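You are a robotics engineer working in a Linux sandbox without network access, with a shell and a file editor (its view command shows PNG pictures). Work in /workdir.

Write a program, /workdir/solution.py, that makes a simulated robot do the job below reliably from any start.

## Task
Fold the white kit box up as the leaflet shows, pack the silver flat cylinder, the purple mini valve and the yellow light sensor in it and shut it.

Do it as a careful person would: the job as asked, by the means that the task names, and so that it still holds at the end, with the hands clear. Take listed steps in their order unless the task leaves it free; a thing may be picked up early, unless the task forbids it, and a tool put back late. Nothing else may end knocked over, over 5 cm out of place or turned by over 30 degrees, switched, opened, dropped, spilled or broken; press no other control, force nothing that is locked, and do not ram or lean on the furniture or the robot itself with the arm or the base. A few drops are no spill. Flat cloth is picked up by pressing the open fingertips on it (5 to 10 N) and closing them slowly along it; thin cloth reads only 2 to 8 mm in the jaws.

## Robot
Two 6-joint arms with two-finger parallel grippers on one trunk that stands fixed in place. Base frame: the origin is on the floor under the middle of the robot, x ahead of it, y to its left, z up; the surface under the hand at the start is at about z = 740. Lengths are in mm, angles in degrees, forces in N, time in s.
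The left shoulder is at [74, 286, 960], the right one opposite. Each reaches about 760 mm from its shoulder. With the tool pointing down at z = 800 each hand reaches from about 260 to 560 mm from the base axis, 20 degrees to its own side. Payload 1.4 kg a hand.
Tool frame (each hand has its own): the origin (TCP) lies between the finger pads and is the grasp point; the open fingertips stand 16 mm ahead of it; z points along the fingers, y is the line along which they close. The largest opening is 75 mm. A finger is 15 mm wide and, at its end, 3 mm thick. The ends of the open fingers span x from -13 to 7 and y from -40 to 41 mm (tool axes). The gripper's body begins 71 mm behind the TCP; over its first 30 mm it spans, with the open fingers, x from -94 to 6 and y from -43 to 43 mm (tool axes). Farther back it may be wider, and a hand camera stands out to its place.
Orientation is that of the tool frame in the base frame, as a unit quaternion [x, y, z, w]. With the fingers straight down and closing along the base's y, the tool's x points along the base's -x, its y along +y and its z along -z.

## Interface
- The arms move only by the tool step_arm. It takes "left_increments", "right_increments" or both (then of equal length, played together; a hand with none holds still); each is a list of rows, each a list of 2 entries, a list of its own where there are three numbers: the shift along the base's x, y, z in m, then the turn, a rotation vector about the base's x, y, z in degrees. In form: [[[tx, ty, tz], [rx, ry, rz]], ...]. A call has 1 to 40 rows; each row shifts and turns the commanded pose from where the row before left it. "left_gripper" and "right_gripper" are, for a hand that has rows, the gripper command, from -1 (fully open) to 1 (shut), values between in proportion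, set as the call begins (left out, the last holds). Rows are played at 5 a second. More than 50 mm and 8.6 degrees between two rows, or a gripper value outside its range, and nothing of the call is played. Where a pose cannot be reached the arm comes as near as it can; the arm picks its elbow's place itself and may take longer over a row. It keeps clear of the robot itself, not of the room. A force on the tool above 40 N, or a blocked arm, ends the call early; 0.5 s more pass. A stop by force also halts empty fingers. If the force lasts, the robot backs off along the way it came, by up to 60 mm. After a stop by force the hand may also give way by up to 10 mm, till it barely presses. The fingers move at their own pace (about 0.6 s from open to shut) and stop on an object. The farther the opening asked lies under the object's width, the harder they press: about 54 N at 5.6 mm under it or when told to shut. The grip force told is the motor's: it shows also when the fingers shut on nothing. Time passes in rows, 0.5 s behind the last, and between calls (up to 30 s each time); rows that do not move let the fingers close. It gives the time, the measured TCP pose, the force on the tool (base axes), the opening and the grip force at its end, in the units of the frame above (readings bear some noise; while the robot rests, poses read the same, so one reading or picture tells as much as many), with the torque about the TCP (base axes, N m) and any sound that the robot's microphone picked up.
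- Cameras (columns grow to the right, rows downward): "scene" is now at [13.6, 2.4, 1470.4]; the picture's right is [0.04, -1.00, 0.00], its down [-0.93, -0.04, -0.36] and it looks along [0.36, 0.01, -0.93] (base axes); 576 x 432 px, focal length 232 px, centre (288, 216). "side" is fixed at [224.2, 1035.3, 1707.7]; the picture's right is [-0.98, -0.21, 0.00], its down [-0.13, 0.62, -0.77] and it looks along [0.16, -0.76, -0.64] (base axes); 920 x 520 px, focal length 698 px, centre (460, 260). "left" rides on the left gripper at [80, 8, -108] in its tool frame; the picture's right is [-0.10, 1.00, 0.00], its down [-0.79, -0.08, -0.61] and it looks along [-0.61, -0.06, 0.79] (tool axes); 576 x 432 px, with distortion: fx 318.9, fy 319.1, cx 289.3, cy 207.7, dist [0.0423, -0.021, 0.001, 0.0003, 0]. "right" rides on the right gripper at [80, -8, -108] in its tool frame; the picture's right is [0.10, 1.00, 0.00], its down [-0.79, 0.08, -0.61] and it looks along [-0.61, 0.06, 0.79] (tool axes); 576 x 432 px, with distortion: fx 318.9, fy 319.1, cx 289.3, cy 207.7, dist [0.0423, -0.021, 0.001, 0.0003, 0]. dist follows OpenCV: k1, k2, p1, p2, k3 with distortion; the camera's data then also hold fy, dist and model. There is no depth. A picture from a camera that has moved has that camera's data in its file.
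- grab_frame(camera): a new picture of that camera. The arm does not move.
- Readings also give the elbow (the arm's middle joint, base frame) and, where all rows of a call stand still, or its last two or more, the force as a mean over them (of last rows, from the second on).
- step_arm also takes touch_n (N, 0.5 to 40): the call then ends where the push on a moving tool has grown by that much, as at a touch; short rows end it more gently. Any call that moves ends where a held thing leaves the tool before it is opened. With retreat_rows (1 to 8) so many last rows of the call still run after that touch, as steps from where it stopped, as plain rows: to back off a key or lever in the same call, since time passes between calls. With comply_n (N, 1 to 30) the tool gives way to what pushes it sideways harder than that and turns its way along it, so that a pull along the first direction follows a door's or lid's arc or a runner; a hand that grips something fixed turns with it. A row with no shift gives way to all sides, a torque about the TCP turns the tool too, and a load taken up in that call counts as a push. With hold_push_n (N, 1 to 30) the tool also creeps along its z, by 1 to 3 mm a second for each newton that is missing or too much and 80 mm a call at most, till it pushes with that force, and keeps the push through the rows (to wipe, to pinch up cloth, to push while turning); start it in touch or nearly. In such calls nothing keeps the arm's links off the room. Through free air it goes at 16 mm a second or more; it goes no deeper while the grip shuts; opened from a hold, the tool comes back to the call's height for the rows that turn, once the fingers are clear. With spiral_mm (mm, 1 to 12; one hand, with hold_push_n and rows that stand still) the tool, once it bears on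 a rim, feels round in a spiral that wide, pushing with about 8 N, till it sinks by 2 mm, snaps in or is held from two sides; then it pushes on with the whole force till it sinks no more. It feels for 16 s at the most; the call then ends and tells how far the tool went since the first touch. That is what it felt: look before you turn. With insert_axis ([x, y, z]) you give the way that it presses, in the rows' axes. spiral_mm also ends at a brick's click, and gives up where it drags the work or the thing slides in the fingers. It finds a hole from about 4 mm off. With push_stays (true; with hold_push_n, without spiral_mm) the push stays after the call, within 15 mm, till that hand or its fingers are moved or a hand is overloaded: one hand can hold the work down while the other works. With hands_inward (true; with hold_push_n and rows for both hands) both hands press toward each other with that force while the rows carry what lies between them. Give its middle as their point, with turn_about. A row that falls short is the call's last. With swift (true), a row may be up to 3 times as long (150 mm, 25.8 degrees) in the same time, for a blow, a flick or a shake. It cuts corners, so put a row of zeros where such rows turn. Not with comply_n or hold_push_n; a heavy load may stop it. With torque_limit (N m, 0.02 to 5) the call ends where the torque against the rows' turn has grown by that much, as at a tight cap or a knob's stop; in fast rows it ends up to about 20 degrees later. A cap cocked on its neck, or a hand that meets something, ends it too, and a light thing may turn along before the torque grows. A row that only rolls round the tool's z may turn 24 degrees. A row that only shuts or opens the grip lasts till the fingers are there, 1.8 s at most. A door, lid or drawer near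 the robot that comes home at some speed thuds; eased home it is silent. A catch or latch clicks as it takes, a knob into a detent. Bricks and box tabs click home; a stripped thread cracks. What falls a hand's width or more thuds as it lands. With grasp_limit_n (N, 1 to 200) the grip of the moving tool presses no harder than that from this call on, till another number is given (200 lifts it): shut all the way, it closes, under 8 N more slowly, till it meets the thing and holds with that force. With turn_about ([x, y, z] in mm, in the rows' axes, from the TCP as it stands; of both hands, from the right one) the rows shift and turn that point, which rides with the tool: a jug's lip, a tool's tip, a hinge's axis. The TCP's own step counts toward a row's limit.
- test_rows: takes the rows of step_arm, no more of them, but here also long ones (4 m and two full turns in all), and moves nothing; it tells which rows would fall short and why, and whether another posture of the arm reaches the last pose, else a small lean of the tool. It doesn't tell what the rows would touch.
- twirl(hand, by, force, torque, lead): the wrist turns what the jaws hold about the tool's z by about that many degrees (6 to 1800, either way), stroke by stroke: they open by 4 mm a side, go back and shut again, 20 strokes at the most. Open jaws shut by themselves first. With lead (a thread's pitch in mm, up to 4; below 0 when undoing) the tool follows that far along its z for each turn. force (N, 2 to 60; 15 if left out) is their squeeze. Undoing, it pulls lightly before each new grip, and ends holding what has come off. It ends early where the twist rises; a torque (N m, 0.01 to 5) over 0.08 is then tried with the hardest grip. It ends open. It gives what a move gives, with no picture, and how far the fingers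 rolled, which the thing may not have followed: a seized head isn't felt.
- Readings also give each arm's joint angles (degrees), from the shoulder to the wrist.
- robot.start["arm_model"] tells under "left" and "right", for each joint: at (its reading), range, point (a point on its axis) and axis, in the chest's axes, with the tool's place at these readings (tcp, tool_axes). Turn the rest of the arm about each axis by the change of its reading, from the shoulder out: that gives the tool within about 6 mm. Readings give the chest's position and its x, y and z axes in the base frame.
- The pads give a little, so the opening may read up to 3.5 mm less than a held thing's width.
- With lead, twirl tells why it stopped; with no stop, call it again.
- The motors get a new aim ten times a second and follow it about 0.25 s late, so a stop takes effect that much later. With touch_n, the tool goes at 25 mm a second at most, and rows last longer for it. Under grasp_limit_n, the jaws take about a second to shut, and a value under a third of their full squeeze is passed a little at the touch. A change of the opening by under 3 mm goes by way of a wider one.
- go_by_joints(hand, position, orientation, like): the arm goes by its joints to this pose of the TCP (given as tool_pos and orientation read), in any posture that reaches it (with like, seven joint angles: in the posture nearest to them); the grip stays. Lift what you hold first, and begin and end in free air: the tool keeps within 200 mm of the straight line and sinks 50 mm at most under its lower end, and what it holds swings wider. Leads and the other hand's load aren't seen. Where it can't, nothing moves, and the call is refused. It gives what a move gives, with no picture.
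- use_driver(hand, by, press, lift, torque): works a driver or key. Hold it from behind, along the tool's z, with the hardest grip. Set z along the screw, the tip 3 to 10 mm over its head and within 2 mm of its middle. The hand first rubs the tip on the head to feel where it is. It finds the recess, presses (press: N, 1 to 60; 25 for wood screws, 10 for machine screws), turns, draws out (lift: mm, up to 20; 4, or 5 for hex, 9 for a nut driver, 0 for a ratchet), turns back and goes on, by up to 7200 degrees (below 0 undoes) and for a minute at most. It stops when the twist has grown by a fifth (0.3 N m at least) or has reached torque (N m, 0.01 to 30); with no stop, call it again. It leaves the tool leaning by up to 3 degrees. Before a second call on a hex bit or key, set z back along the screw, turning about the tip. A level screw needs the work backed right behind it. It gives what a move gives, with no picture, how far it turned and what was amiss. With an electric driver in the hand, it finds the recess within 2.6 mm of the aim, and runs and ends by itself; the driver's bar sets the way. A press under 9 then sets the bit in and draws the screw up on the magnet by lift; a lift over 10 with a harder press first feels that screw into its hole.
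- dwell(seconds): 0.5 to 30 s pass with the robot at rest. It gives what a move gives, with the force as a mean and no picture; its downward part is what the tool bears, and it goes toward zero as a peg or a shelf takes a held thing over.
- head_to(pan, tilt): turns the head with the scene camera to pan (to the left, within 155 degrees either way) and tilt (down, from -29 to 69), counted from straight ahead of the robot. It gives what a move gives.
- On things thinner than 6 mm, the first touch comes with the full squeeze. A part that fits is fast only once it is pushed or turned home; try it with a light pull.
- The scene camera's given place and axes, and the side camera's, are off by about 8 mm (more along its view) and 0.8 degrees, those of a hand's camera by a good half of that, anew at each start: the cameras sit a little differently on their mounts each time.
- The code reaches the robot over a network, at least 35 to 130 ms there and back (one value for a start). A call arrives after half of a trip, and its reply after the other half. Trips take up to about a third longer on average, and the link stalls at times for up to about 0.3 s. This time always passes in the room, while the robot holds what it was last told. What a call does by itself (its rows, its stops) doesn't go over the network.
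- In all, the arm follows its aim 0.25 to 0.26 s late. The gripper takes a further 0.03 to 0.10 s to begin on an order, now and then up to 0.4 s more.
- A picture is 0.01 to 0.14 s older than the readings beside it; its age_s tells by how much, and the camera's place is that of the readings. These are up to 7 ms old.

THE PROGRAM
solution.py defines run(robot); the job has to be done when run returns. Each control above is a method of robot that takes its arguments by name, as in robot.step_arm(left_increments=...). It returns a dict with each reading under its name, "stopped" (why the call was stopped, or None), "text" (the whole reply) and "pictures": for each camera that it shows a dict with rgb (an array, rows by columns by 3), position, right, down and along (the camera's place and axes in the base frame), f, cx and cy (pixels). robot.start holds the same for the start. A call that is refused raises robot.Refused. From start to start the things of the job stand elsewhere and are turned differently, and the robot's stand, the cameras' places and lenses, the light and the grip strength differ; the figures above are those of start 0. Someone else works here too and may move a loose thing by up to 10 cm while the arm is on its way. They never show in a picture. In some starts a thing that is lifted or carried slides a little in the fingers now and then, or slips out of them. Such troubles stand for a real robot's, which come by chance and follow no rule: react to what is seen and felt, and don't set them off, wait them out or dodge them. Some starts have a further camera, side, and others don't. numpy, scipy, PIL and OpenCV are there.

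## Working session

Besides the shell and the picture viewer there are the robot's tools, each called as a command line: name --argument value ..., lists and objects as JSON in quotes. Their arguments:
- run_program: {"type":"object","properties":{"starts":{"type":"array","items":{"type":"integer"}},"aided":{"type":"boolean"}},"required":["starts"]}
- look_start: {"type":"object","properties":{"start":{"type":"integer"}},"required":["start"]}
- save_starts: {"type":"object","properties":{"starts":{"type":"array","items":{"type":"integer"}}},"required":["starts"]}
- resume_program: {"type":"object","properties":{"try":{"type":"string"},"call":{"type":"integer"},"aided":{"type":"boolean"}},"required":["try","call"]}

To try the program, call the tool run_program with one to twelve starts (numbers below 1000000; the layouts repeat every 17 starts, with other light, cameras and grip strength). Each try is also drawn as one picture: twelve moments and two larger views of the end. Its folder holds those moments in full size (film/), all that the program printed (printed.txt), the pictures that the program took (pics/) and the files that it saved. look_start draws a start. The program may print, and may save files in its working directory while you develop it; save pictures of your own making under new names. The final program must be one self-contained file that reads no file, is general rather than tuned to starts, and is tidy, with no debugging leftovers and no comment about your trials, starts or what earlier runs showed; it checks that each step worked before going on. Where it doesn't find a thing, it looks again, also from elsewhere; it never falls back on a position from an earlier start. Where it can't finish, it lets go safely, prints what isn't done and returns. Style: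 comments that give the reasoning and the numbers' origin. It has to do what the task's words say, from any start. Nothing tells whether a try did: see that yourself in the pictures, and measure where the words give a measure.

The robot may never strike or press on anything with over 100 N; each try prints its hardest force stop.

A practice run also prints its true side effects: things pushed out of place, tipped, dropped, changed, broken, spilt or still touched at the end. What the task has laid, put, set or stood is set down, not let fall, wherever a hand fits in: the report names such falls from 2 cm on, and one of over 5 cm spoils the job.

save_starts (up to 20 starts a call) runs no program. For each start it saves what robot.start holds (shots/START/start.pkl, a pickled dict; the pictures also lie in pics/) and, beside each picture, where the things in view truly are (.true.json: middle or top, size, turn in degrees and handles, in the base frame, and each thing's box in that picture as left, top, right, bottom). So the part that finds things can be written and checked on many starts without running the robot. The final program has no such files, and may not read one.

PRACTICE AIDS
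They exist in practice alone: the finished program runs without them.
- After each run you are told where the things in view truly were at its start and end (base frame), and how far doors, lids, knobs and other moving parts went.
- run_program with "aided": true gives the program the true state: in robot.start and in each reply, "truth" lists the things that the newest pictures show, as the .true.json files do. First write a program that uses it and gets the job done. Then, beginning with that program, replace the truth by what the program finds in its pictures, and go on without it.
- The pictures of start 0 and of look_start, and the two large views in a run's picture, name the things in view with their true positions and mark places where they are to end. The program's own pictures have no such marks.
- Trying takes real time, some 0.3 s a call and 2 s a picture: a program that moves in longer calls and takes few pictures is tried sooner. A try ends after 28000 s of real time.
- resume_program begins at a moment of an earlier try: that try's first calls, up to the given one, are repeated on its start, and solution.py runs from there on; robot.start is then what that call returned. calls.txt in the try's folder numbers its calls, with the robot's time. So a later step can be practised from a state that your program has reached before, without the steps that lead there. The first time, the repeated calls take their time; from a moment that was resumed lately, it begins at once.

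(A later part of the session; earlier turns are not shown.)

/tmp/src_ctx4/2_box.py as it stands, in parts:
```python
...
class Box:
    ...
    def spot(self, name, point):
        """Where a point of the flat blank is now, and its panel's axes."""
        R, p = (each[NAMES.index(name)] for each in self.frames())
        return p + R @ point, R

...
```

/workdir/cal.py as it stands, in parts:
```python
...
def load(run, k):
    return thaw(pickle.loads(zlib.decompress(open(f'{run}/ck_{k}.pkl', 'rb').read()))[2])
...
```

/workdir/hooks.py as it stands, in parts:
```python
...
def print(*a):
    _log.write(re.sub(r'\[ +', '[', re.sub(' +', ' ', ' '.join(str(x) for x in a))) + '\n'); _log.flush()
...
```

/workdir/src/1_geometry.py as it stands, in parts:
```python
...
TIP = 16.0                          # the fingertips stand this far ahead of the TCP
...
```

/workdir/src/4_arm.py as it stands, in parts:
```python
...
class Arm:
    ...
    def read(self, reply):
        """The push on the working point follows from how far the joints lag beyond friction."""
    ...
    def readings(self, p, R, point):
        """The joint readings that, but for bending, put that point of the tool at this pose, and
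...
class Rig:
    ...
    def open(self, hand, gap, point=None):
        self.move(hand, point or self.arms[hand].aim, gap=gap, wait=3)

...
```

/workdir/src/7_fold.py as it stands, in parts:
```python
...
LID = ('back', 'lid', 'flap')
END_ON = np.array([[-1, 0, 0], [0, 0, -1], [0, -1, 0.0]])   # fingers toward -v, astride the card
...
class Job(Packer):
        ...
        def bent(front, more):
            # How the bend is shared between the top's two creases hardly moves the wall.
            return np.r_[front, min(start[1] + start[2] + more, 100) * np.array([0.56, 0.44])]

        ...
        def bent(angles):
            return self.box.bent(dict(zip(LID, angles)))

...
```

```bash
cd /workdir && cat src/5_bench.py
```

```text
# ---------------------------------------------------------------------------------------------
# Getting about, looking and calibrating
# ---------------------------------------------------------------------------------------------

# Out to the sides, the hands are clear of the work and of the scene camera's view of it.
PARK = {hand: (np.array([109, 576 * s, 970.0]), tool(80 * s)) for hand, s in SIDE.items()}
# The first head pose shows the whole table; the others are for what is not seen from there.
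HEAD_POSES = ((0, 60), (25, 55), (-25, 55), (0, 45), (0, 69))
TABLE_MIDDLE = np.array([450.0, 0.0])


class Bench:
    """The rig with what it knows of the table and the box."""

    def __init__(self, robot):
        self.rig = Rig(robot)
        self.box = self.table = self.head = None
        self.scene_mount = (ZERO, np.eye(3))    # the scene camera's error, in its own axes
        self.lies, self.rough_lies = [], []     # the blank's places during calibration
        self.pins = {}                          # hand: where it presses the box down

    def at(self, point, R=DOWN, force=ZERO):
        return self.box.at(point, R, force)

    def where(self, hand):
        """The working point, in the box's axes."""
        return self.box.local(self.rig.arms[hand].tip()[0])

    def room(self, hand, p, R, gap=75):
        """How freely the hand stands with its fingertips at p: the least of the degrees left to
        its joints and half the millimetres to the table, the leaflet, the plate and the box."""
        room = self.rig.arms[hand].readings(p, R, [0, 0, TIP])[1]
        if room < 0:
            return room
        points = hand_points(gap) @ R.T + p - TIP * R[:, 2]
        clear = min(self.table.clearance(points), points[:, 2].min() - TABLE + 8,
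                    self.box.distance(points) + 8)
        return min(room, clear / 2)

    def overhead(self, hand, p, R, height):
        """The pose lifted to a height, and drawn toward the shoulder if it is out of reach there."""
        inward = rot_z(heading(shoulder(hand) - p))[:, 0]
        for share, back in product((1, 0.75, 0.5), range(0, 240, 20)):
            lifted = np.r_[p[:2], max(p[2], TABLE + share * height)] + back * inward
            if self.rig.arms[hand].room(lifted, R) > 4:
                return lifted, R
        return p, R

    def lift_off(self, hand, height):
        """Commands that take off any push and then go up."""
        arm = self.rig.arms[hand]
        self.pins.pop(hand, None)
        p, R = arm.aim
        if p[2] > TABLE + height - 2 and not arm.force.any():
            return []
        return arm.line([(p, R), self.overhead(hand, p, R, min(height, p[2] - TABLE + 40)),
                         self.overhead(hand, p, R, height)])

    def rise(self, hand, height=90):
        commands = self.lift_off(hand, height)
        if commands:
            self.rig.play({hand: commands})

    def travel(self, hand, point, gap=None, height=90):
        """Go up to a safe height, swing across, and come down to the point."""
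        arm = self.rig.arms[hand]
        self.rise(hand, height)
        self.rig.anchor(hand)
        above = self.overhead(hand, *point[:2], height)
        commands = arm.swing(*above)
        if length(above[0] - point[0]) > 1:
            commands += arm.line([point])
        self.rig.play({hand: commands}, None if gap is None else {hand: gap})

    def safe_height(self):
        """40 mm over the highest card."""
        top = max(outline[:, 2].max() for outline in self.box.outlines()) if self.box else TABLE
        return max(130, top - TABLE + 40)

    def park(self, *hands):
        for hand in hands or SIDE:
            arm = self.rig.arms[hand]
            arm.use([0, 0, TIP])
            if length(arm.aim[0] - PARK[hand][0]) > 40:
                self.travel(hand, PARK[hand], 75, self.safe_height())

    def pin(self, hand, u, v, R, push, z=0):
        """Hold the box down with the shut fingers, on card that lies z above the table."""
        if self.pins.get(hand) == (u, v):
            return
        self.rise(hand)
        self.rig.arms[hand].use([2, 0, TIP])
        self.travel(hand, self.at([u, v, 90], R), 0)
        self.rig.move(hand, self.at([u, v, z + 14], R))
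        self.rig.settle(hand)
        self.rig.move(hand, self.at([u, v, z + 2], R), self.at([u, v, z + 3], R, -push * UP), step=4)
        # Each millimetre that the card lies higher than thought adds about a newton.
        felt = self.where(hand)[2] - 1.5
        if abs(felt - z - 3) > 3:
            self.rig.move(hand, self.at([u, v, felt], R, -push * UP), step=4)
        self.pins[hand] = (u, v)

    def scene(self, head=HEAD_POSES[0]):
        if head != self.head:
            self.rig.robot.head_to(pan=head[0], tilt=head[1])
            self.rig.dwell(0.5)
            self.head = head
        view = self.rig.picture('scene')
        view.p, view.R = view.p + view.R @ self.scene_mount[0], view.R @ self.scene_mount[1]
        view.pivot = view.p if self.box is None else self.box.p
        return view

    def find_blank(self):
        """Find the flat blank anywhere on the table, and the table round it."""
        self.park()
        for head in HEAD_POSES:
            view = self.scene(head)
            box = view.find_box(None, TABLE_MIDDLE, 400, range(0, 360, 4))
            if box:
                self.box, self.table = box, Table(view, box)
                return
        raise Setback('the blank is not in sight')

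    def find_box(self):
        """Find the box again, bent as it was last seen, after it has been moved."""
        self.park()
        x, y, yaw = self.box.place
        for head, reach, turn in zip(HEAD_POSES, (150, 300, 300, 300, 300), (45, 180, 180, 180, 180)):
            box = self.scene(head).find_box(self.box.angle, np.array([x, y]), reach,
                                            yaw + np.arange(-turn, turn, 3))
            if box:
                self.box = box
                return
        raise Setback('the box is not in sight')

    def look(self, camera, *guesses):
        """Correct the box's place from a picture, and measure the hinges named in the guesses.

        A fit only finds edges near its start, so the guesses list angles to start from.
        """
        view = self.scene() if camera == 'scene' else self.rig.picture(camera)
        hinges = sorted({name for guess in guesses for name in guess})
        starts = [dict(zip(guess, angles)) for guess in guesses or [{}]
                  for angles in product(*map(np.atleast_1d, guess.values()))]
        reaches = (5, 3, 2, 2) if camera == 'scene' else (14, 8, 5, 3)
        doubt = [6, 6, 1.5, 0.3, 0.3, 2] + [8] * len(hinges)
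        fit = max((view.fit(self.box.bent(start), reaches, doubt, hinges) for start in starts),
                  key=lambda each: each.support)
        if len(fit.hits) < 40 or fit.share < 0.3:
            raise Setback('the box is not where it was')
        self.box = Box(*fit.box.place, fit.box.angle)
        return self.box.angle

    def first_sights(self, hand):
        """Poses from which the hand's camera sees the blank's middle, wherever it lies."""
        middle = self.at([0, 70 + 50 * SIDE[hand], 0])[0]
        toward = heading(middle - shoulder(hand))
        poses = []
        for turn, roll in ((0, 0), (-35, 0), (35, 0), (0, 60), (0, -60), (-18, 30), (18, -30)):
            # The fingers leave the camera's view free round this line of the tool.
            options = [(middle - R @ [-30, 0, 150], R)
                       for R in (tool(toward + turn, tilt, roll) for tilt in (8, 16, 24, 32, 40))]
            poses += [pose for pose in options if self.room(hand, *pose) > 12][:1]
        return poses[:4]

    def working_sights(self, hand):
        """Poses round the blank with the wrist turned as it will be in the folding."""
        s = SIDE[hand]
        poses = [(self.box.p + [u, 70 + s * v, z], R) for u, v, z, R in (
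            (-40, 150, 190, tool(-40 * s, 5)), (60, 160, 110, tool(-90 * s, 20)),
            (-110, 150, 100, tool(-90 * s, 20)), (-60, 230, 80, rot_x(-45 * s) @ DOWN),
            (60, 200, 70, rot_x(-35 * s) @ DOWN), (-60, 60, 90, rot_x(-20 * s) @ DOWN),
            (0, 40, 110, tool(-45 * s, 25, 60 * s)), (-40, 170, 70, tool(-30 * s, -5)))]
        return [pose for pose in poses if self.room(hand, *pose) > 4]

    def calibrate(self, poses):
        """Fit both arms' errors, the blank's place and the scene camera to sights of the blank."""
        self.lies.append(self.box.place)
        self.rough_lies.append(self.box.place)
        for hand in ('right', 'left'):
            arm, planned, good = self.rig.arms[hand], poses(hand), 0
            for pose in planned:
                self.travel(hand, pose, 75, 70)
                view = self.rig.picture(hand)
                # Before its first sight the wrist may be 6 degrees off, too far for one fit.
                turns = [(0, 0)] + [(4, 0), (-4, 0), (0, 4), (0, -4)] * (good == 0)
                fit = max((view.fit(self.box.moved(np.r_[ZERO, turn, 0], view.pivot),
                                    (30, 20, 14, 10, 6, 4, 3), [20, 20, 20, 5, 5, 5]) for turn in turns),
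                          key=lambda each: len(each.hits))
                if len(fit.hits) > 70 and fit.share > 0.55:
                    arm.add_sight(view, fit, len(self.lies) - 1)
                    self.adjust()
                    good += 1
            self.park(hand)
            if good < max(2, len(planned) / 2):
                raise Setback(f"the {hand} hand's camera does not make out the blank")
        view = self.scene()
        view.pivot = view.p
        fit = view.fit(self.box, (14, 9, 5, 3, 2), [8, 8, 12, 0.8, 0.8, 0.8])
        if fit.share < 0.6:
            raise Setback('the blank has moved')
        turn = self.box.R @ fit.box.R.T
        p, R = self.box.p + turn @ (view.p - fit.box.p), turn @ view.R
        shift, axes = self.scene_mount
        self.scene_mount = (shift + axes @ view.R.T @ (p - view.p), axes @ view.R.T @ R)
        view.p, view.R = p, R
        self.table = Table(view, self.box)
        return True

    def adjust(self):
        arms, n = list(self.rig.arms.values()), len(ERROR_SIZES)

        def misfit(z):
            lies = z[2 * n:].reshape(-1, 3)
            # The scene camera puts the blank within about 12 mm and 1.5 degrees.
            return np.hstack([arm.misfit(errors, lies) for arm, errors in zip(arms, (z[:n], z[n:2 * n]))]
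                             + [((lies - self.rough_lies) / [12, 12, 1.5]).ravel()])

        # The robust loss, which discounts a bad sight, only converges from near the answer.
        z = least_squares(misfit, np.hstack([arm.errors for arm in arms] + self.lies),
                          method='lm', ftol=1e-3).x
        z = least_squares(misfit, z, x_scale='jac', loss='soft_l1', f_scale=2, max_nfev=4).x
        for arm, errors in zip(arms, (z[:n], z[n:2 * n])):
            arm.set_errors(errors)
        self.lies = list(z[2 * n:].reshape(-1, 3))
        self.box = Box(*self.lies[-1])

    def slide_spots(self, path):
        """For each hand, where and how it can best press on the blank all along its path."""
        def poses(hand, u, v, tilt, roll):
            spots = [box.at([u, v, CARD])[0] for box in (path[0], path[len(path) // 2], path[-1])]
            return [(p, tool(heading(p - shoulder(hand)), tilt, roll)) for p in spots]

        def rated(hand, along):
            for option in product((0, -55, 55), along, (12, 24, 36), (80, -80, 0)):
                way = poses(hand, *option)
                room = min(min(self.room(hand, p + 8 * UP, R, 0), self.rig.arms[hand].room(p + 60 * UP, R),
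                               self.table.inside(*p[:2])[0] / 2, 12) for p, R in way)
                yield option, room, np.array([p + R @ WRIST for p, R in way])

        def merit(pair):
            # The wrists' housings meet when the wrists are about 150 mm apart. The table resists
            # a turn at the pressed panels' corners, so the fingers need a long lever between them.
            (left, left_room, left_wrist), (right, right_room, right_wrist) = pair
            apart = (length(left_wrist - right_wrist).min() - 165) / 3
            return min(left_room, right_room, apart, 7) + (left_room + right_room) / 10 + (
                left[1] - right[1] - left[2] - right[2]) / 60

        left, right = max(product(rated('left', (303, 250, 200, 160)),
                                  rated('right', (-160, -105, -50))), key=merit)
        return {'left': left[0], 'right': right[0]}

    def slide(self, goal, within=7):
        """Slide the open blank to goal under both hands' shut fingers, which grip it better than
        the table does. Returns whether it lies there."""
        if self.lies_at(goal, within):
            return True
        start, arms = self.box.place, self.rig.arms
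        way = np.r_[goal[:2] - start[:2], wrap(goal[2] - start[2])]
        count = int(length(way * [1, 1, 4]) / 15) + 3
        path = [Box(*(start + t * way)) for t in np.linspace(0, 1, count)]
        ways = {}
        for hand, (u, v, tilt, roll) in self.slide_spots(path).items():
            def axes(p):
                return tool(heading(p - shoulder(hand)), tilt, roll)

            self.pin(hand, u, v, self.box.R.T @ axes(self.at([u, v, 0])[0]), 8)
            spots = [box.at(self.where(hand) - UP)[0] for box in path]
            # The table drags with half the push, which would leave a soft arm 25 mm behind.
            ways[hand] = [(p, axes(p), 4 * (p - last) / max(length(p - last), 3) - 8 * UP)
                          for last, p in zip(spots, spots[1:])]
        self.rig.play({hand: arms[hand].line(ways[hand], 15) for hand in SIDE})
        self.rig.insist(*SIDE, rounds=2)
        self.rig.play({hand: arm.line([(arm.tip()[0], arm.aim[1], -8 * UP)])
                       for hand, arm in arms.items()})
        self.box = Box(*goal, self.box.angle)
        for hand in SIDE:
            self.rise(hand)
        self.find_box()
        return self.lies_at(goal, within)

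    def lies_at(self, goal, within):
        x, y, yaw = self.box.place - goal
        return abs(x) < within and abs(y) < 2 * within and abs(wrap(yaw)) < within / 3
```

```bash
cd /workdir && cat src/1_geometry.py src/2_box.py; cat dry.py; cat sm
```

```text
"""Fold the white kit box from its flat blank, pack three parts in it and shut it.

The arms are soft and read their pose some degrees wrong, so the program first calibrates them on
the blank, whose outline is known. It slides the blank to where both hands reach it well and
follows the leaflet: sides, ears, front wall, inner wall, back wall and lid, wings and flap; then
it packs and shuts. One hand pins the card while the other folds. Card springs back by about half,
so a crease that has to stay is folded well past its place and held there. Each step is checked
with a camera, the jaws or the microphone, and is begun anew if it has not worked.

Units are mm, degrees and N. A pose is a place p and a matrix R whose columns are the axes.
"""
import copy
from contextlib import suppress
from functools import lru_cache
from itertools import product

import cv2
import numpy as np
from scipy.ndimage import label, map_coordinates, median_filter, minimum_filter1d
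from scipy.optimize import least_squares
from scipy.spatial.transform import Rotation

TABLE = 740.0                       # height of the table top
SIDE = {'left': 1, 'right': -1}     # sign of y on each hand's side
OTHER = {'left': 'right', 'right': 'left'}
UP = np.array([0.0, 0.0, 1.0])
ZERO = np.zeros(3)


class Setback(Exception):
    """A move was stopped or something was not seen: the step has to be begun anew."""


class Slip(Setback):
    """A move was stopped because something left the jaws."""


# ---------------------------------------------------------------------------------------------
# Rotations and the arms' kinematics
# ---------------------------------------------------------------------------------------------

def rotation(vector):
    return cv2.Rodrigues(np.radians(np.asarray(vector, float)))[0]


def rotation_vector(R):
    return np.degrees(Rotation.from_matrix(R).as_rotvec())


def rot_x(angle):
    return rotation([angle, 0, 0])


def rot_y(angle):
    return rotation([0, angle, 0])


def rot_z(angle):
    return rotation([0, 0, angle])


def sin(angle):
    return np.sin(np.radians(angle))


def cos(angle):
    return np.cos(np.radians(angle))


def heading(vector):
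    return np.degrees(np.arctan2(vector[1], vector[0]))


def wrap(angle, period=360):
    return (angle + period / 2) % period - period / 2


def length(vector):
    return np.linalg.norm(vector, axis=-1)


DOWN = np.diag([-1.0, 1.0, -1.0])   # fingers straight down, closing along y
TIP = 16.0                          # the fingertips stand this far ahead of the TCP
WRIST = np.array([-44, 0, -166.3])  # where the wrist's last two axes meet, in tool axes


def tool(toward, tilt=0, roll=0):
    """Tool axes with the fingers leaning by tilt toward a heading; the camera trails at roll 0."""
    return rot_z(toward) @ rot_y(-tilt) @ DOWN @ rot_z(roll)


# Links and joint ranges are those of robot.start["arm_model"], without its third joint, which
# never moves. The elbow is kept from its last 20 degrees, where the arm is all but straight.
JOINT_RANGE = np.array([[-148, 173], [-88, 118], [20, 175], [-88, 88], [2, 178], [-118, 118]])


def shoulder(hand):
    return np.array([60.0, 300.0 * SIDE[hand], 960.0])


def forward(hand, q):
    """The TCP's place, its axes and the Jacobian (mm and radians) at joint angles q."""
    s = SIDE[hand]
    chain = (([0, 0, -s], q[0], [20, 0, 0]), ([0, 1, 0], q[1], [0, 0, 264]),
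             ([0, 1, 0], q[2] - 90, [245, 0, 60]), ([0, 1, 0], q[3], [74, 0, 0]),
             ([0, 0, s], q[4] - 90, [0, 0, 0]), ([-s, 0, 0], q[5], [166.3, 0, -44]))
    p, R, axes, pivots = shoulder(hand), np.eye(3), [], []
    for axis, angle, link in chain:
        axes.append(R @ axis)
        pivots.append(p)
        R = R @ rotation(np.array(axis) * angle)
        p = p + R @ link
    jacobian = np.vstack([np.cross(axes, p - np.array(pivots)).T, np.transpose(axes)])
    return p, R @ [[0, 0, 1], [0, 1, 0], [-1, 0, 0]], jacobian


def inverse(hand, p, R):
    """Joint angles for a pose of the TCP, elbow up; None beyond the arm's reach."""
    s, x, z = SIDE[hand], R[:, 0], R[:, 2]
    wrist = p + R @ WRIST - shoulder(hand)
    out = rot_z(heading(wrist))[:, 0]
    pitch = np.degrees(np.arctan2(-z[2], z @ out))
    yaw = np.degrees(np.arcsin(np.clip(z @ np.cross(UP, out), -1, 1)))
    r, h = wrist @ out - 20 - 74 * cos(pitch), wrist[2] + 74 * sin(pitch)
    upper, fore, span = 264.0, np.hypot(245, 60), np.hypot(r, h)
    if not upper - fore < span < upper + fore:
        return None
    elbow = np.degrees(np.arccos((upper**2 + fore**2 - span**2) / (2 * upper * fore)))
    rise = heading([r, h]) + np.degrees(np.arccos((upper**2 + span**2 - fore**2)
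                                                  / (2 * upper * span)))
    slope = rise - 180 + elbow - heading([245, 60])
    unrolled = -(out * sin(pitch) + UP * cos(pitch))
    roll = heading([unrolled @ x, np.cross(unrolled, x) @ z])
    return np.array([-s * heading(wrist), 90 - rise, rise - slope, pitch + slope,
                     90 + s * yaw, -s * roll])


@lru_cache(maxsize=None)
def hand_points(gap):
    """Points 13 mm apart or less on the hand's outside, in tool axes, without the fingers' ends.

    A finger is a triangular plate that is straight on the camera's side and thickens toward its
    root; its measures are from the hand camera's pictures, the body's from the task's text.
    """
    points = []
    for z in np.arange(-8, -70, -12):
        back = np.interp(-z, [1, 22, 39, 49, 54], [-20, -40, -60, -80, -105])
        outer = gap / 2 + np.interp(-z, [0, 20, 38, 54], [8, 15, 22, 30])
        points += [(x, y, z) for x in np.linspace(back, 6.5, int(-back / 13) + 3)
                   for y in (-outer, -gap / 2, gap / 2, outer)]
    points += [(x, y, z) for x in np.linspace(-94, 6, 9) for y in np.linspace(-43, 43, 8)
               for z in (-71, -86, -101)]
    points += [(-44 + 32 * cos(a), 32 * sin(a), z) for a in range(0, 360, 24)
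               for z in range(-113, -200, -13)]
    points += [(x, y, z) for x in (20, 33, 46, 59, 70, 80, 91, 102) for y in (-24, -12, 0, 12, 24)
               for z in ((-98, -110, -120, -130) if x >= 70 else (-120,))]
    return np.array(points, float)


# ---------------------------------------------------------------------------------------------
# The box: flat panels on hinges
# ---------------------------------------------------------------------------------------------
# The box's axes start in the middle of its floor: v runs toward the lid and u across, away from
# the robot. Names with + lie at +u. The outline was measured in hand-camera pictures of the blank.

CARD = 3.0      # the card's thickness; the hinges lie in its middle plane


def make_panels():
    """name: (parent, outline in the flat blank, a point on the hinge, direction away from it)"""
    def both(half):
        return half + [(-u, v) for u, v in half[::-1]]

    panels = {
        'base': (None, both([(91.5, -81.5), (91.5, 81.5)]), (0, 0), (0, 1)),
        'back': ('base', both([(92, 81.5), (92, 129.7)]), (0, 81.5), (0, 1)),
        'lid': ('back', both([(87.8, 129.7), (87.8, 282.5)]), (0, 129.7), (0, 1)),
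        'flap': ('lid', both([(83, 282.5), (71, 323.5)]), (0, 282.5), (0, 1)),
        'front': ('base', both([(92.3, -129.6), (92.3, -81.5)]), (0, -81.5), (0, -1)),
        'top': ('front', both([(88, -136.3), (88, -129.6)]), (0, -129.6), (0, -1)),
        'inner': ('top', both([(28, -182.8), (30, -185.8), (60, -185.8), (62, -182.8),
                               (86, -182.8), (88, -136.3)]), (0, -136.3), (0, -1))}
    side = [(91.5, -78.2), (140, -78.2), (140, 78.2), (91.5, 78.2)]
    front_ear = [(95, -138.7), (128, -138.7), (138, -118.7), (138, -78.2), (95, -78.2)]
    back_ear = [(95, 78.2), (138, 78.2), (138, 113.7), (128, 134.1), (95, 134.1)]
    wing = [(87, 136.2), (96.4, 138.3), (107, 146.7), (118, 161.7), (127.6, 180.4),
            (127.6, 261.4), (87, 277.5)]
    for s in (1, -1):
        for kind, parent, outline, hinge, way in (
                ('side', 'base', side, (91.5 * s, 0), (s, 0)),
                ('front ear', named('side', s), front_ear, (0, -78.2), (0, -1)),
                ('back ear', named('side', s), back_ear, (0, 78.2), (0, 1)),
                ('wing', 'lid', wing, (87 * s, 0), (s, 0))):
            panels[named(kind, s)] = (parent, [(s * u, v) for u, v in outline][::s], hinge, way)
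    return panels


def named(kind, s):
    return kind + ('+' if s > 0 else '-')


PANELS = make_panels()
NAMES = list(PANELS)


def make_rim():
    """Points every 4 mm round each panel and both slots, on both faces of the card.

    Returns their places, their outward directions, their faces (+-1), their panels' numbers and
    the numbers of the panels beyond (-1 where the card is cut).
    """
    loops = [(name, PANELS[name][1]) for name in NAMES]
    loops += [('base', [(u, -73.2), (u + 36, -73.2), (u + 36, -77.7), (u, -77.7)])
              for u in (27, -63)]
    rows = []
    for name, loop in loops:
        loop = np.array(loop, float)
        for a, b in zip(loop, np.roll(loop, -1, 0)):
            size = length(b - a)
            if size < 6:
                continue
            out = np.array([b[1] - a[1], a[0] - b[0]]) / size
            for t in np.linspace(2.5 / size, 1 - 2.5 / size, max(2, int(size / 4))):
                x = a + t * (b - a)
                beyond = [i for i, other in enumerate(NAMES) if other != name and cv2.pointPolygonTest(
                    np.float32(PANELS[other][1]), tuple(x + 1.2 * out), False) > 0] + [-1]
                rows += [(*x, face * CARD / 2, *out, 0, face, NAMES.index(name), beyond[0])
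                         for face in (1, -1)]
    rows = np.array(rows)
    return rows[:, :3], rows[:, 3:6], rows[:, 6], rows[:, 7].astype(int), rows[:, 8].astype(int)


def make_hull(outline):
    """The outward normals and offsets of an outline's convex hull."""
    corners = cv2.convexHull(np.float32(outline))[:, 0]
    sides = np.roll(corners, -1, 0) - corners
    normals = np.c_[sides[:, 1], -sides[:, 0]] / length(sides)[:, None]
    return normals, (normals * corners).sum(1)


RIM_AT, RIM_OUT, RIM_FACE, RIM_PANEL, RIM_BEYOND = make_rim()
HULLS = [make_hull(PANELS[name][1]) for name in NAMES]


class Box:
    """Where the box lies and how far each hinge is folded up (0 is flat)."""

    def __init__(self, x, y, yaw, angle=None):
        self.p, self.R = np.array([x, y, TABLE + CARD / 2]), rot_z(yaw)
        self.angle = dict(angle or dict.fromkeys(NAMES, 0.0))

    @property
    def place(self):
        return np.array([self.p[0], self.p[1], heading(self.R[:, 0])])

    def bent(self, angles):
        box = copy.copy(self)
        box.angle = {**self.angle, **angles}
        return box

    def moved(self, change, pivot, hinges=()):
        """Shifted by change[:3], turned by change[3:6] about pivot, and bent by the rest."""
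        box = self.bent({name: self.angle[name] + a for name, a in zip(hinges, change[6:])})
        turn = rotation(change[3:6])
        box.p, box.R = pivot + turn @ (self.p - pivot) + change[:3], turn @ self.R
        return box

    def frames(self):
        """For each panel, the R and p that take points of the flat blank to the room."""
        frames = {None: (self.R, self.p)}
        for name, (parent, _, (u, v), (du, dv)) in PANELS.items():
            R, p = frames[parent]
            turned = R @ rotation(np.array([dv, -du, 0]) * self.angle[name])
            frames[name] = (turned, p + (R - turned) @ [u, v, 0])
        return tuple(np.array([frames[name][k] for name in NAMES]) for k in (0, 1))

    def spot(self, name, point):
        """Where a point of the flat blank is now, and its panel's axes."""
        R, p = (each[NAMES.index(name)] for each in self.frames())
        return p + R @ point, R

    def rim(self, numbers):
        R, p = (each[RIM_PANEL[numbers]] for each in self.frames())
        return np.einsum('nij,nj->ni', R, RIM_AT[numbers]) + p

    def outlines(self):
        return [np.c_[PANELS[name][1], np.zeros(len(PANELS[name][1]))] @ R.T + p
                for name, R, p in zip(NAMES, *self.frames())]

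    def distance(self, points):
        """About how near the points come to the card."""
        nearest = np.inf
        for R, p, (normals, offsets) in zip(*self.frames(), HULLS):
            local = (points - p) @ R
            beside = np.maximum((local[:, :2] @ normals.T - offsets).max(1), 0)
            nearest = min(nearest, np.hypot(beside, local[:, 2]).min())
        return nearest - CARD / 2

    def at(self, point, R=DOWN, force=ZERO):
        """A way point given in the box's axes, with its height counted from the table."""
        return self.p + self.R @ (point - UP * CARD / 2), self.R @ R, self.R @ force

    def local(self, p):
        return (p - self.p) @ self.R + UP * CARD / 2


"""dry run on a perfect robot: python3 dry.py START [x y yaw [x y yaw]] ; margins per step"""
import glob,sys,pickle,inspect,traceback,os
for _f in sorted(glob.glob('/workdir/src/[1-9]*.py')): exec(compile(open(_f).read(),_f,'exec'))
RV=rotation; exec(open('/workdir/meet.py').read()); CAP=np.load('/workdir/v/caps.npy')
np.set_printoptions(precision=1,suppress=True,linewidth=200)
ST=int(sys.argv[1]); ARG=list(map(float,sys.argv[2:])); V=os.environ.get('V')
start=pickle.load(open(f'shots/{ST}/start.pkl','rb'))
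e=pickle.load(open(f'runs/054_start{ST if os.path.exists(f"runs/054_start{ST}") else 0}/log.pkl','rb'))[0][0]
T={t['name']:t for t in e['reply']['truth']}; k=T['white kit box']; tr=Box(*k['centre'][:2],k['yaw']); v=View(e['reply']['pictures']['scene'])
f=v.fit(tr,(12,8,5,3),[8,8,10,.8,.8,.8]); Q=tr.R@f.box.R.T; v.p,v.R=tr.p+Q@(v.p-f.box.p),Q@v.R; TB=Table(v,tr)
WHERE={n:np.r_[T[n]['centre'][:2],T[n]['yaw']] for n in PARTS}
if abs(k['yaw'])>90:
    tr=Box(tr.p[0],-tr.p[1],wrap(180-k['yaw'])); TB.far=np.roll(TB.far[::-1],1); TB.inland=np.roll(TB.inland[:,::-1],1,1); WHERE={n:p*[1,-1,-1] for n,p in WHERE.items()}
LIM=dict(joint=3,arms=12,plate=28,leaf=26,table=4)
class Fake:
    Refused=KeyError
    def __init__(s): s.start=start; s.t=0; s.gap={h:75 for h in SIDE}; s.n=0
    def reply(s):
        r=dict(stopped=None,text='heard: click' if job.box and job.box.angle['inner']>80 else ''); s.n+=1
        for h,a in job.rig.arms.items():
            q=a.goal; p,R,_=forward(h,q); r.update({h+'_tool_pos':p,h+'_orientation':Rotation.from_matrix(R).as_quat(),h+'_joint angles':np.insert(q,2,0),h+'_finger_gap':s.gap[h]})
        return r
    def dwell(s,seconds): s.t+=seconds; return s.reply()
    def head_to(s,**k): return s.reply()
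    def step_arm(s,**k):
        for h in SIDE:
            if h+'_gripper' in k: s.gap[h]=max((1-k[h+'_gripper'])*37.5,{45:25,12:9,25:9}.get(k.get('grasp_limit_n'),0))
        s.t+=len(k.get('left_increments') or k['right_increments'])*.2+.7; return s.reply()
F=Fake(); job=Job(F); E=[float(x) for x in os.environ.get('E','0 0 0').split()]
for _a in job.rig.arms.values(): _a.set_errors(np.r_[0,0,0,E,4*E[0],np.zeros(8)])
REC={h:[] for h in SIDE}; M={}; HIT={}
_lead=Arm.lead
def lead(s,q,force): c=_lead(s,q,force); REC[s.hand].append((q,force,c)); return c
Arm.lead=lead
def where():
    f=inspect.currentframe().f_back; n=[]
    while f:
        if f.f_code.co_name in dir(Job) and f.f_code.co_name!='attempt': n.append(f'{f.f_code.co_name}:{f.f_lineno}')
        f=f.f_back
    return '/'.join(n[::-1][:2])
_play=Rig.play; LAST={}
def play(s,plans,gaps_=None,*a,**k):
    g0=dict(F.gap); _play(s,plans,gaps_,*a,**k); w=where()
    def note(key,val,x=''):
        if val<M.get(key,(999,))[0]: M[key]=(val,w+' '+str(x))
    for i in range(max(map(len,REC.values()))):
        for h in SIDE:
            if REC[h]: LAST[h]=REC[h][min(i,len(REC[h])-1)]
            elif h not in LAST: LAST[h]=(s.arms[h].q,ZERO,s.arms[h].q)
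        G=gaps(*[links(h,LAST[h][2]) for h in SIDE],CAP); note('arms',G.min(),(i,G.argmin(),G.shape))
        for h in plans:
            q,force,c=LAST[h]; note('joint',min((q-JOINT_RANGE[:,0]).min(),(JOINT_RANGE[:,1]-q).min()),np.minimum(q-JOINT_RANGE[:,0],JOINT_RANGE[:,1]-q).argmin())
            H=hand_points(round(F.gap[h] if i>2 else g0[h])); p,R,_=forward(h,c); P=H@R.T+p
            d=np.hypot(np.hypot(np.maximum(P[:,0]-160,0),np.maximum(abs(P[:,2]-841)-25,0)),np.maximum(abs(P[:,1])-435,0)); note('plate',d.min(),H[d.argmin()].astype(int))
            p,R=s.arms[h].true_pose(q,force); P=H@R.T+p
            d=np.interp(P[:,1],TB.YS,TB.far)+.45*(P[:,2]-TABLE)-P[:,0]; note('leaf',d.min(),job.box and job.box.local(P[d.argmin()]).round()); note('table',P[:,2].min()-TABLE)
            if job.box:
                if not force.any(): P=np.vstack([P]+[p+R@[x,y*(F.gap[h]/2+1),z] for x in(-4,5) for y in(-1,1) for z in(4,15)]*('travel' in w or 'park' in w))
                for name,Rp,pp,(nn,o) in zip(NAMES,*job.box.frames(),HULLS):
                    X=(P-pp)@Rp
                    if ((abs(X[:,2])<5)&((X[:,:2]@nn.T-o).max(1)<2)).any(): HIT.setdefault(h[0]+':'+name.replace(' ',''),w)
    for h in SIDE: REC[h].clear()
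    if V: print('   ',w,*[f'{h[0]}{np.round(job.box.local(s.arms[h].aim[0]) if job.box else 0)} z{np.round(job.box.R.T@s.arms[h].aim[1][:,2]*10) if job.box else 0} q{np.round(s.arms[h].goal)}' for h in plans])
Rig.play=play
def begin(s): s.park(); s.box,s.table=tr,TB; return True
Job.begin=begin; Bench.find_box=lambda s:s.park(); Bench.scene=lambda s,*a:None
def calibrate(s,poses):
    for h in ('right','left'):
        P=poses(h); print('   sights',h,len(P))
        for p in P: s.travel(h,p,75,70)
        s.park(h)
    return True
Bench.calibrate=calibrate
LOOKS={}
def look(s,camera,*g):
    step=where().split(':')[0]; H={n for x in g for n in x}; key=(step,CUR[0]); k=LOOKS[key]=LOOKS.get(key,0)+1; a={}
    if step.startswith('loosen') and k==2: a={n:{'front':13,'lid':6,'back':1,'flap':0}.get(n,11) for n in H}
    if step=='fold_side' and k==2: a={n:87 for n in H}
    if step=='fold_ear' and k==2: a={n:90 for n in H if 'ear' in n}
    if step=='raise_front': a=dict(front=42,top=44,inner=1)
    if step=='raise_lid': a=dict(back=33,lid=15,flap=-17)
    if step=='fold_wing': a={n:90 for n in H if 'wing' in n}
    if step=='shut' and k==2: a=dict(back=88,lid=94,flap=88)
    if step=='fold_flap': a=dict(back=25,flap=52)
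    s.box=s.box.bent(a); return s.box.angle
CUR=[0]
Bench.look=look
Packer.locate=lambda s,name,view=None:(s.park(),WHERE[name])[1]; Packer.spy=lambda s,h,name,near,reach:WHERE[name]
_put=Packer.put
def put(s,p,R,h): n=s.held[1]; WHERE[n]=np.r_[p[:2],heading(R[:,0])]; print('   put',n,WHERE[n],'tilt',s.held[2]); _put(s,p,R,h)
Packer.put=put
_pull=Packer.drag
def pull(s,h,n,p): _pull(s,h,n,p); WHERE[n]=np.r_[s.rig.arms[h].aim[0][:2],p[2]]; print('   pulled',n,WHERE[n])
Packer.drag=pull
_choose=Job.choose_places
def choose(s):
    t=time.time(); _choose(s)
    if ARG: s.work_place=np.array(ARG[:3])
    if ARG[3:]: s.lid_place=np.array(ARG[3:6])
    print('places',s.work_place,s.lid_place,'edge',TB.edge,'far',TB.far.min(),'box',s.box.place,{n[:3]:p for n,p in WHERE.items()},round(time.time()-t,1))
Job.choose_places=choose
import time
if __name__=='__main__':
 for what,step,args,tries in job.steps():
    CUR[0]+=1
    for _ in range(tries):
        try: ok=step(*args)
        except Setback as e: ok=True; print('SETBACK',e,[f'{x.name}:{x.lineno}' for x in traceback.extract_tb(e.__traceback__)[1:3]]); [REC[h].clear() for h in SIDE]; job.let_go()
        if ok: break
    else: print('never done')
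    print(f'{step.__name__}{args if step.__name__!="calibrate" else ""}'[:26].ljust(26),*[f'{k} {v:.0f}'+(f'!({w})' if v<LIM[k] else '') for k,(v,w) in M.items() if v<LIM[k]+25 or k=='joint'],*[f'{k}({w})' for k,w in HIT.items()]); M.clear(); HIT.clear()
 job.let_go(); print('time',round(F.t),'calls',F.n)
#!/bin/bash
# sm RUN [from_step]: steps, looks and setbacks of a run, compactly
for d in /workdir/runs/$1*; do echo "== $(basename $d)"; awk -v k=${2:-0} '/^STEP/{on=($2>=k)} on||/^END|^Not|Error/' $d/log.txt | grep -v "^ [0-9]* [a-z_/]*:[0-9]* [lr]\[.*[^]]$\|SIGHT\|^DONE" | python3 -c "
import sys,re
o=''
for l in sys.stdin:
    l=l.rstrip()
    if l.startswith('STEP'): o+='\n'+l[5:].replace(' call ','@').replace(\"'\",'')
    elif ' LOOK ' in l:
        m=re.match(r' (\d+) LOOK (\w)\w* d \[.*?\] err (\[.*?\]|\?) ?(.*?) ?(\d+/\d+)',l); e=[float(x) for x in m[3].strip('[]').split()] if m[3]!='?' else [0,0,0]
        o+=f' |{m[1]}{m[2]} '+(str([round(x) for x in e]).replace(' ','') if max(map(abs,e[:2]))>3.5 or abs(e[2])>1.5 else '')+m[4]+' '+m[5]
    elif ' PART ' in l:
        m=re.match(r' (\d+) PART \w+ \w+ (\w)\w* (\[.*?\]|None) (.*)',l)
        try: a=[float(x) for x in m[3].strip('[]').split()]; t=eval(m[4]); o+=f' {m[2]}{m[1]}({a[0]-t[0]:.0f},{a[1]-t[1]:.0f},{(a[2]-t[2]+90)%180-90:.0f})'
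        except Exception: o+=f' {m[2]}{m[1]}{m[3]}{m[4]}'
    elif l.startswith('FAILED'): o+=' FAILED'
    elif 'heard' in l and 'click' in l: o+=' click'
    else: o+='\n  '+l[:230]
print(o.strip())"; done
```

```bash
cd /workdir && for d in runs/065_*; do echo "== $d"; grep -h "Beginning\|Not done\|not clear" $d/printed.txt | sort | uniq -c; done
```

```text
== runs/065_start26
== runs/065_start28
== runs/065_start29
== runs/065_start30
== runs/065_start32
== runs/065_start35
== runs/065_start36
== runs/065_start37
== runs/065_start42
== runs/065_start44
== runs/065_start48
== runs/065_start50
```

```bash
cd /workdir && ./sm 065 2>&1 | cut -c1-420 | awk '/^==/{print;next} /Setback|SETBACK|FAILED|Not done|beyond|stopped|^  /{print}' | head -120
```

```text
== 065_start26
2 clear_the_way@24 v25(-8,2,1) s25(-6,-8,-1) c25(6,6,-5) s27(-3,-4,-1) FAILED
2 clear_the_way@43 v46(-8,2,1) s46(-11,-1,-7) c46(6,6,-5) c48(4,7,-2) FAILED
  Beginning the step anew: a pose is beyond the reach of the left arm.
  Beginning the step anew: a pose is beyond the reach of the left arm.
  Beginning the step anew: a pose is beyond the reach of the left arm.
  Beginning the step anew: a pose is beyond the reach of the left arm.
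  Not done: raising the lid, and all that comes after it.
  END 457 {'box': (404, -93, 18, 1), 'cylinder': (288, 375, -161, 9), 'valve': (376, -560, -61, 9), 'sensor': (461, -359, -8, 9)}
== 065_start28
2 clear_the_way@27 v28(5,6,-1) s28(4,11,7) c28(5,6,-1) v30(2,5,2) FAILED
3 slide@46 FAILED
  Beginning the step anew: the box is not where it was.
  Beginning the step anew: the box is not where it was.
  Beginning the step anew: the box is not where it was.
  Beginning the step anew: the box is not where it was.
  Beginning the step anew: the box is not where it was.
  Not done: folding the sides up, and all that comes after it.
  END 285 {'box': (375, -64, -1, 1), 'cylinder': (380, -427, -164, 9), 'valve': (404, 512, 32, 9), 'sensor': (374, 413, 38, 9)}
== 065_start29
2 clear_the_way@24 v25(1,-3,5) s25(-3,-7,-2) c25(4,-2,-3) c27(5,-1,0) FAILED
6 loosen_side[-1]@106 |114r side+=1(0) 241/243 |129r side-=5(5) 248/249 FAILED
   324 roll_front:1804 r[-11 -82 27] e[-1 3 7] F[0 0 -15] g33 inner=39 NOTE ['stopped in row 4 (right hand): the held thing left the tool; the commanded pose is now the measured one'] click
  END 526 {'box': (408, -99, 17, 1), 'cylinder': (365, -106, 107, 12), 'valve': (453, -103, 107, 12), 'sensor': (412, -93, 105, 12)}
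== 065_start30
2 clear_the_way@24 v25(-9,5,-1) s25(-1,-5,-3) c25(0,-5,-5) c27(-8,-5,-5) FAILED
  Beginning the step anew: a pose is beyond the reach of the left arm.
  Beginning the step anew: a pose is beyond the reach of the left arm.
  Beginning the step anew: a pose is beyond the reach of the left arm.
  Beginning the step anew: a pose is beyond the reach of the left arm.
  Not done: raising the lid, and all that comes after it.
  END 433 {'box': (410, -104, 16, 1), 'cylinder': (410, 402, 18, 9), 'valve': (303, -345, -53, 9), 'sensor': (538, -354, 138, 9)}
== 065_start32
2 clear_the_way@27 v28(-1,3,7) s28(0,-6,1) c28(9,4,1) v30(1,2,4) FAILED
2 clear_the_way@46 v49(-1,2,5) s49(0,-6,1) c49(10,4,1) c51(8,4,1) FAILED
3 slide@71 FAILED
6 loosen_side[-1]@149 |157r side+=-0(0) 244/244 |172r side-=6(5) 243/243 FAILED
   368 roll_front:1804 r[-15 -83 6] e[-5 2 -4] F[0 -1 -8] g33 top=96 NOTE ['stopped in row 1 (left hand): the held thing left the tool; the commanded pose is now the measured one'] click
  Beginning the step anew: a pose is beyond the reach of the left arm.
  Beginning the step anew: a pose is beyond the reach of the left arm.
  Beginning the step anew: a pose is beyond the reach of the left arm.
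  Beginning the step anew: a pose is beyond the reach of the left arm.
  Not done: raising the lid, and all that comes after it.
  END 500 {'box': (412, -102, 16, 1), 'cylinder': (314, -358, -14, 9), 'valve': (382, 418, 19, 9), 'sensor': (263, 436, -67, 9)}
== 065_start35
2 clear_the_way@24 v25(-3,3,-3) s25(-8,2,3) c25(1,9,-3) c27(1,9,-3) FAILED
3 slide@43 FAILED
6 loosen_side[-1]@124 |132r side+=0(0) 248/249 |147r side-=5(5) 242/242 FAILED
   341 roll_front:1804 r[-13 -82 28] e[-3 3 8] F[0 0 -15] g33 inner=38 front=90 NOTE ['stopped in row 4 (right hand): the held thing left the tool; the commanded pose is now the measured one'] click
  END 561 {'box': (421, -107, 16, 1), 'cylinder': (373, -129, -74, 12), 'valve': (463, -117, 105, 12), 'sensor': (416, -104, 106, 12)}
== 065_start36
2 clear_the_way@24 v25(-8,-5,-5) s25(-7,2,12) c25(15,0,-1) v27(-1,3,-2) FAILED
3 slide@46 FAILED
   289 loosen_front:1733 r[-8 -185 3] e[2 -1 1] F[0 9 -3] g20 NOTE ['stopped in row 5 (right hand): the force on the tool passed its limit at 40 N (the readings are from after the stop); the commanded pose is now the measured one']
  Beginning the step anew: stopped in row 5 (right hand): the force on the tool passed its limit at 40 N (the readings are from after the stop); the commanded pose is now the measured one.
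  Beginning the step anew: a pose is beyond the reach of the left arm.
  Beginning the step anew: a pose is beyond the reach of the left arm.
  Beginning the step anew: a pose is beyond the reach of the left arm.
  Beginning the step anew: a pose is beyond the reach of the left arm.
  Not done: raising the lid, and all that comes after it.
  END 464 {'box': (407, -104, 15, 1), 'cylinder': (456, 459, -155, 9), 'valve': (457, -361, 174, 9), 'sensor': (410, -438, -159, 9)}
== 065_start37
2 clear_the_way@24 v25(-7,-6,-5) s25(-14,-2,-3) c25(10,-11,-5) s27(-8,-3,-3) FAILED
3 slide@44 FAILED
  Beginning the step anew: a pose is beyond the reach of the left arm.
  Beginning the step anew: a pose is beyond the reach of the left arm.
25 shut@514 |518s [-1,-5,0]back=20(None) flap=54(None) lid=20(None) 353/501 |557s [2,-8,0]back=89(None) flap=95(None) lid=84(None) 269/366 FAILED
25 shut@557 |559s [2,-8,-1]back=90(None) flap=95(None) lid=83(None) 264/369 |569s [2,-8,-1]back=90(None) flap=95(None) lid=84(None) 262/366 FAILED
25 shut@569 |571s [2,-8,-1]back=90(None) flap=95(None) lid=83(None) 258/366 |579s [2,-8,-1]back=90(None) flap=95(None) lid=84(None) 257/365 FAILED
25 shut@579 |581s [2,-8,-1]back=89(None) flap=95(None) lid=88(None) 269/385 |592s [2,-8,-1]back=90(None) flap=95(None) lid=83(None) 253/368 FAILED
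  Not done: shutting the lid, and all that comes after it.
  END 592 {'box': (404, -94, 16, 1), 'cylinder': (361, -99, 105, 12), 'valve': (448, -85, -73, 12), 'sensor': (406, -87, 102, 12)}
== 065_start42
2 clear_the_way@24 v25(-9,-6,3) s25(-12,-5,3) c25(14,-4,-7) s27(-7,-4,0) FAILED
3 slide@47 FAILED
  Beginning the step anew: a pose is beyond the reach of the left arm.
  Beginning the step anew: a pose is beyond the reach of the left arm.
  Beginning the step anew: a pose is beyond the reach of the left arm.
  Beginning the step anew: a pose is beyond the reach of the left arm.
  Not done: raising the lid, and all that comes after it.
  END 461 {'box': (410, -104, 15, 1), 'cylinder': (426, 498, 175, 9), 'valve': (614, -292, 3, 9), 'sensor': (408, -358, -9, 9)}
== 065_start44
6 loosen_side[-1]@82 |90r side+=1(0) 248/248 |103r side-=4(4) 241/241 FAILED
14 loosen_front@257 |268r front=0(0) 229/256 |278r front=3(5) 225/250 FAILED
  END 508 {'box': (408, -102, 17, 1), 'cylinder': (365, -119, -73, 12), 'valve': (455, -107, -74, 12), 'sensor': (408, -97, 107, 12)}
== 065_start48
2 clear_the_way@27 v28(5,1,1) s28(-4,1,3) c28(-12,-1,0) c30(-11,-2,0) FAILED
3 slide@47 FAILED
3 slide@68 FAILED
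  Beginning the step anew: a pose is beyond the reach of the left arm.
  Beginning the step anew: a pose is beyond the reach of the left arm.
  Beginning the step anew: a pose is beyond the reach of the left arm.
  Beginning the step anew: a pose is beyond the reach of the left arm.
  Not done: raising the lid, and all that comes after it.
  END 474 {'box': (412, -111, 14, 1), 'cylinder': (329, -362, 167, 9), 'valve': (470, 418, -28, 9), 'sensor': (377, 485, -162, 9)}
== 065_start50
2 clear_the_way@24 v25(0,2,-6) s25(-1,10,-2) c25(-13,5,-6) v27(1,3,-3) FAILED
2 clear_the_way@42 v45(1,2,-6) s45(-1,10,-2) c45(-12,6,-9) c47(-11,7,-3) FAILED
3 slide@66 FAILED
6 loosen_side[-1]@149 |157r side+=1(0) 245/247 |170r side-=5(5) 233/233 FAILED
14 loosen_front@331 |341r front=0(0) 203/259 |352r front=4(5) 202/255 FAILED
  Beginning the step anew: a pose is beyond the reach of the left arm.
  Beginning the step anew: a pose is beyond the reach of the left arm.
  Beginning the step anew: a pose is beyond the reach of the left arm.
  Beginning the step anew: a pose is beyond the reach of the left arm.
  Not done: raising the lid, and all that comes after it.
  END 521 {'box': (413, -101, 16, 1), 'cylinder': (412, 396, 16, 9), 'valve': (358, -401, 162, 9), 'sensor': (328, -501, -94, 9)}
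```

```bash
cd /workdir && export OMP_NUM_THREADS=1 && cat cal.py | head -30; cat > t7.py <<'EOF'
exec(open('cal.py').read().split("if __name__")[0])
np.set_printoptions(precision=1,suppress=True,linewidth=200)
for st in (26,30,32,36,42,48,50,37,29,35,44):
    job=load(f'065_start{st}',18); arm=job.rig.arms['left']
    print(st,'errors',arm.errors[:9],'box',job.box.place)
    def held(*angles):
        p,R=job.box.bent(dict(zip(LID,angles))).spot('flap',[25,303.5,0]); return p,R@END_ON
    for a in ((20,22,0),(35, 22, -8), (50, 24, -17), (70, 27, -33), (80, 28, -41), (91, 30, -50)):
        q,room=arm.readings(*held(*a),[0,0,TIP]); print('   ',a,q,round(room,1))
EOF
python3 t7.py
```

```text
import os; os.environ['OMP_NUM_THREADS']='1'
import sys, glob, time, re
src = ''.join(open(f).read() for f in sorted(glob.glob('src/[1-9]*.py'))).replace('def run(robot):', 'def _run(robot):')
exec(src)
h = open('hooks.py').read()
import pickle, zlib
class D: spy = None
exec(h[h.index('CLASSES ='):h.index('import zlib')].replace('if isinstance(x, Spy): return', 'if 0: return'))
np.set_printoptions(precision=1, suppress=True, linewidth=200)
def load(run, k):
    return thaw(pickle.loads(zlib.decompress(open(f'{run}/ck_{k}.pkl', 'rb').read()))[2])
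def truth(run, k):
    t = None
    for l in open(run + '/log.txt'):
        if l.startswith(f'STEP {k} '): break
        m = re.findall(r'box=\(([-\d,]+)', l)
        if m: t = np.array([float(x) for x in m[-1].split(',')[:3]])
    return t
if __name__ == '__main__':
  for run in sorted(glob.glob('runs/063_start*')):
    for k in (2, 5):
        j = load(run, k); t = truth(run, k); arms = list(j.rig.arms.values()); n = len(ERROR_SIZES)
        def misfit(z):
            lies = z[2 * n:].reshape(-1, 3)
            return np.hstack([arm.misfit(errors, lies) for arm, errors in zip(arms, (z[:n], z[n:2 * n]))] + [((lies - j.rough_lies) / [12, 12, 1.5]).ravel()])
        z0 = np.hstack([a.errors for a in arms] + j.lies)
        t0 = time.time()
        r = least_squares(misfit, z0, x_scale=np.r_[ERROR_SIZES, ERROR_SIZES, [12, 12, 1.5] * len(j.lies)], method='lm')
        r2 = least_squares(misfit, r.x, x_scale=np.r_[ERROR_SIZES, ERROR_SIZES, [12, 12, 1.5] * len(j.lies)], loss='soft_l1', f_scale=2, max_nfev=10)
        print(run[-2:], k, 'rough', j.rough_lies[-1] - t, 'was', z0[-3:] - t, round((misfit(z0)**2).sum()), 'lm', r.x[-3:] - t, round(2 * r.cost), r.nfev, 'soft', r2.x[-3:] - t, f'{time.time() - t0:.1f}s')Traceback (most recent call last):
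  File "/workdir/t7.py", line 4, in <module>
    job=load(f'065_start{st}',18); arm=job.rig.arms['left']
  File "<string>", line 11, in load
FileNotFoundError: [Errno 2] No such file or directory: '065_start26/ck_18.pkl'
```

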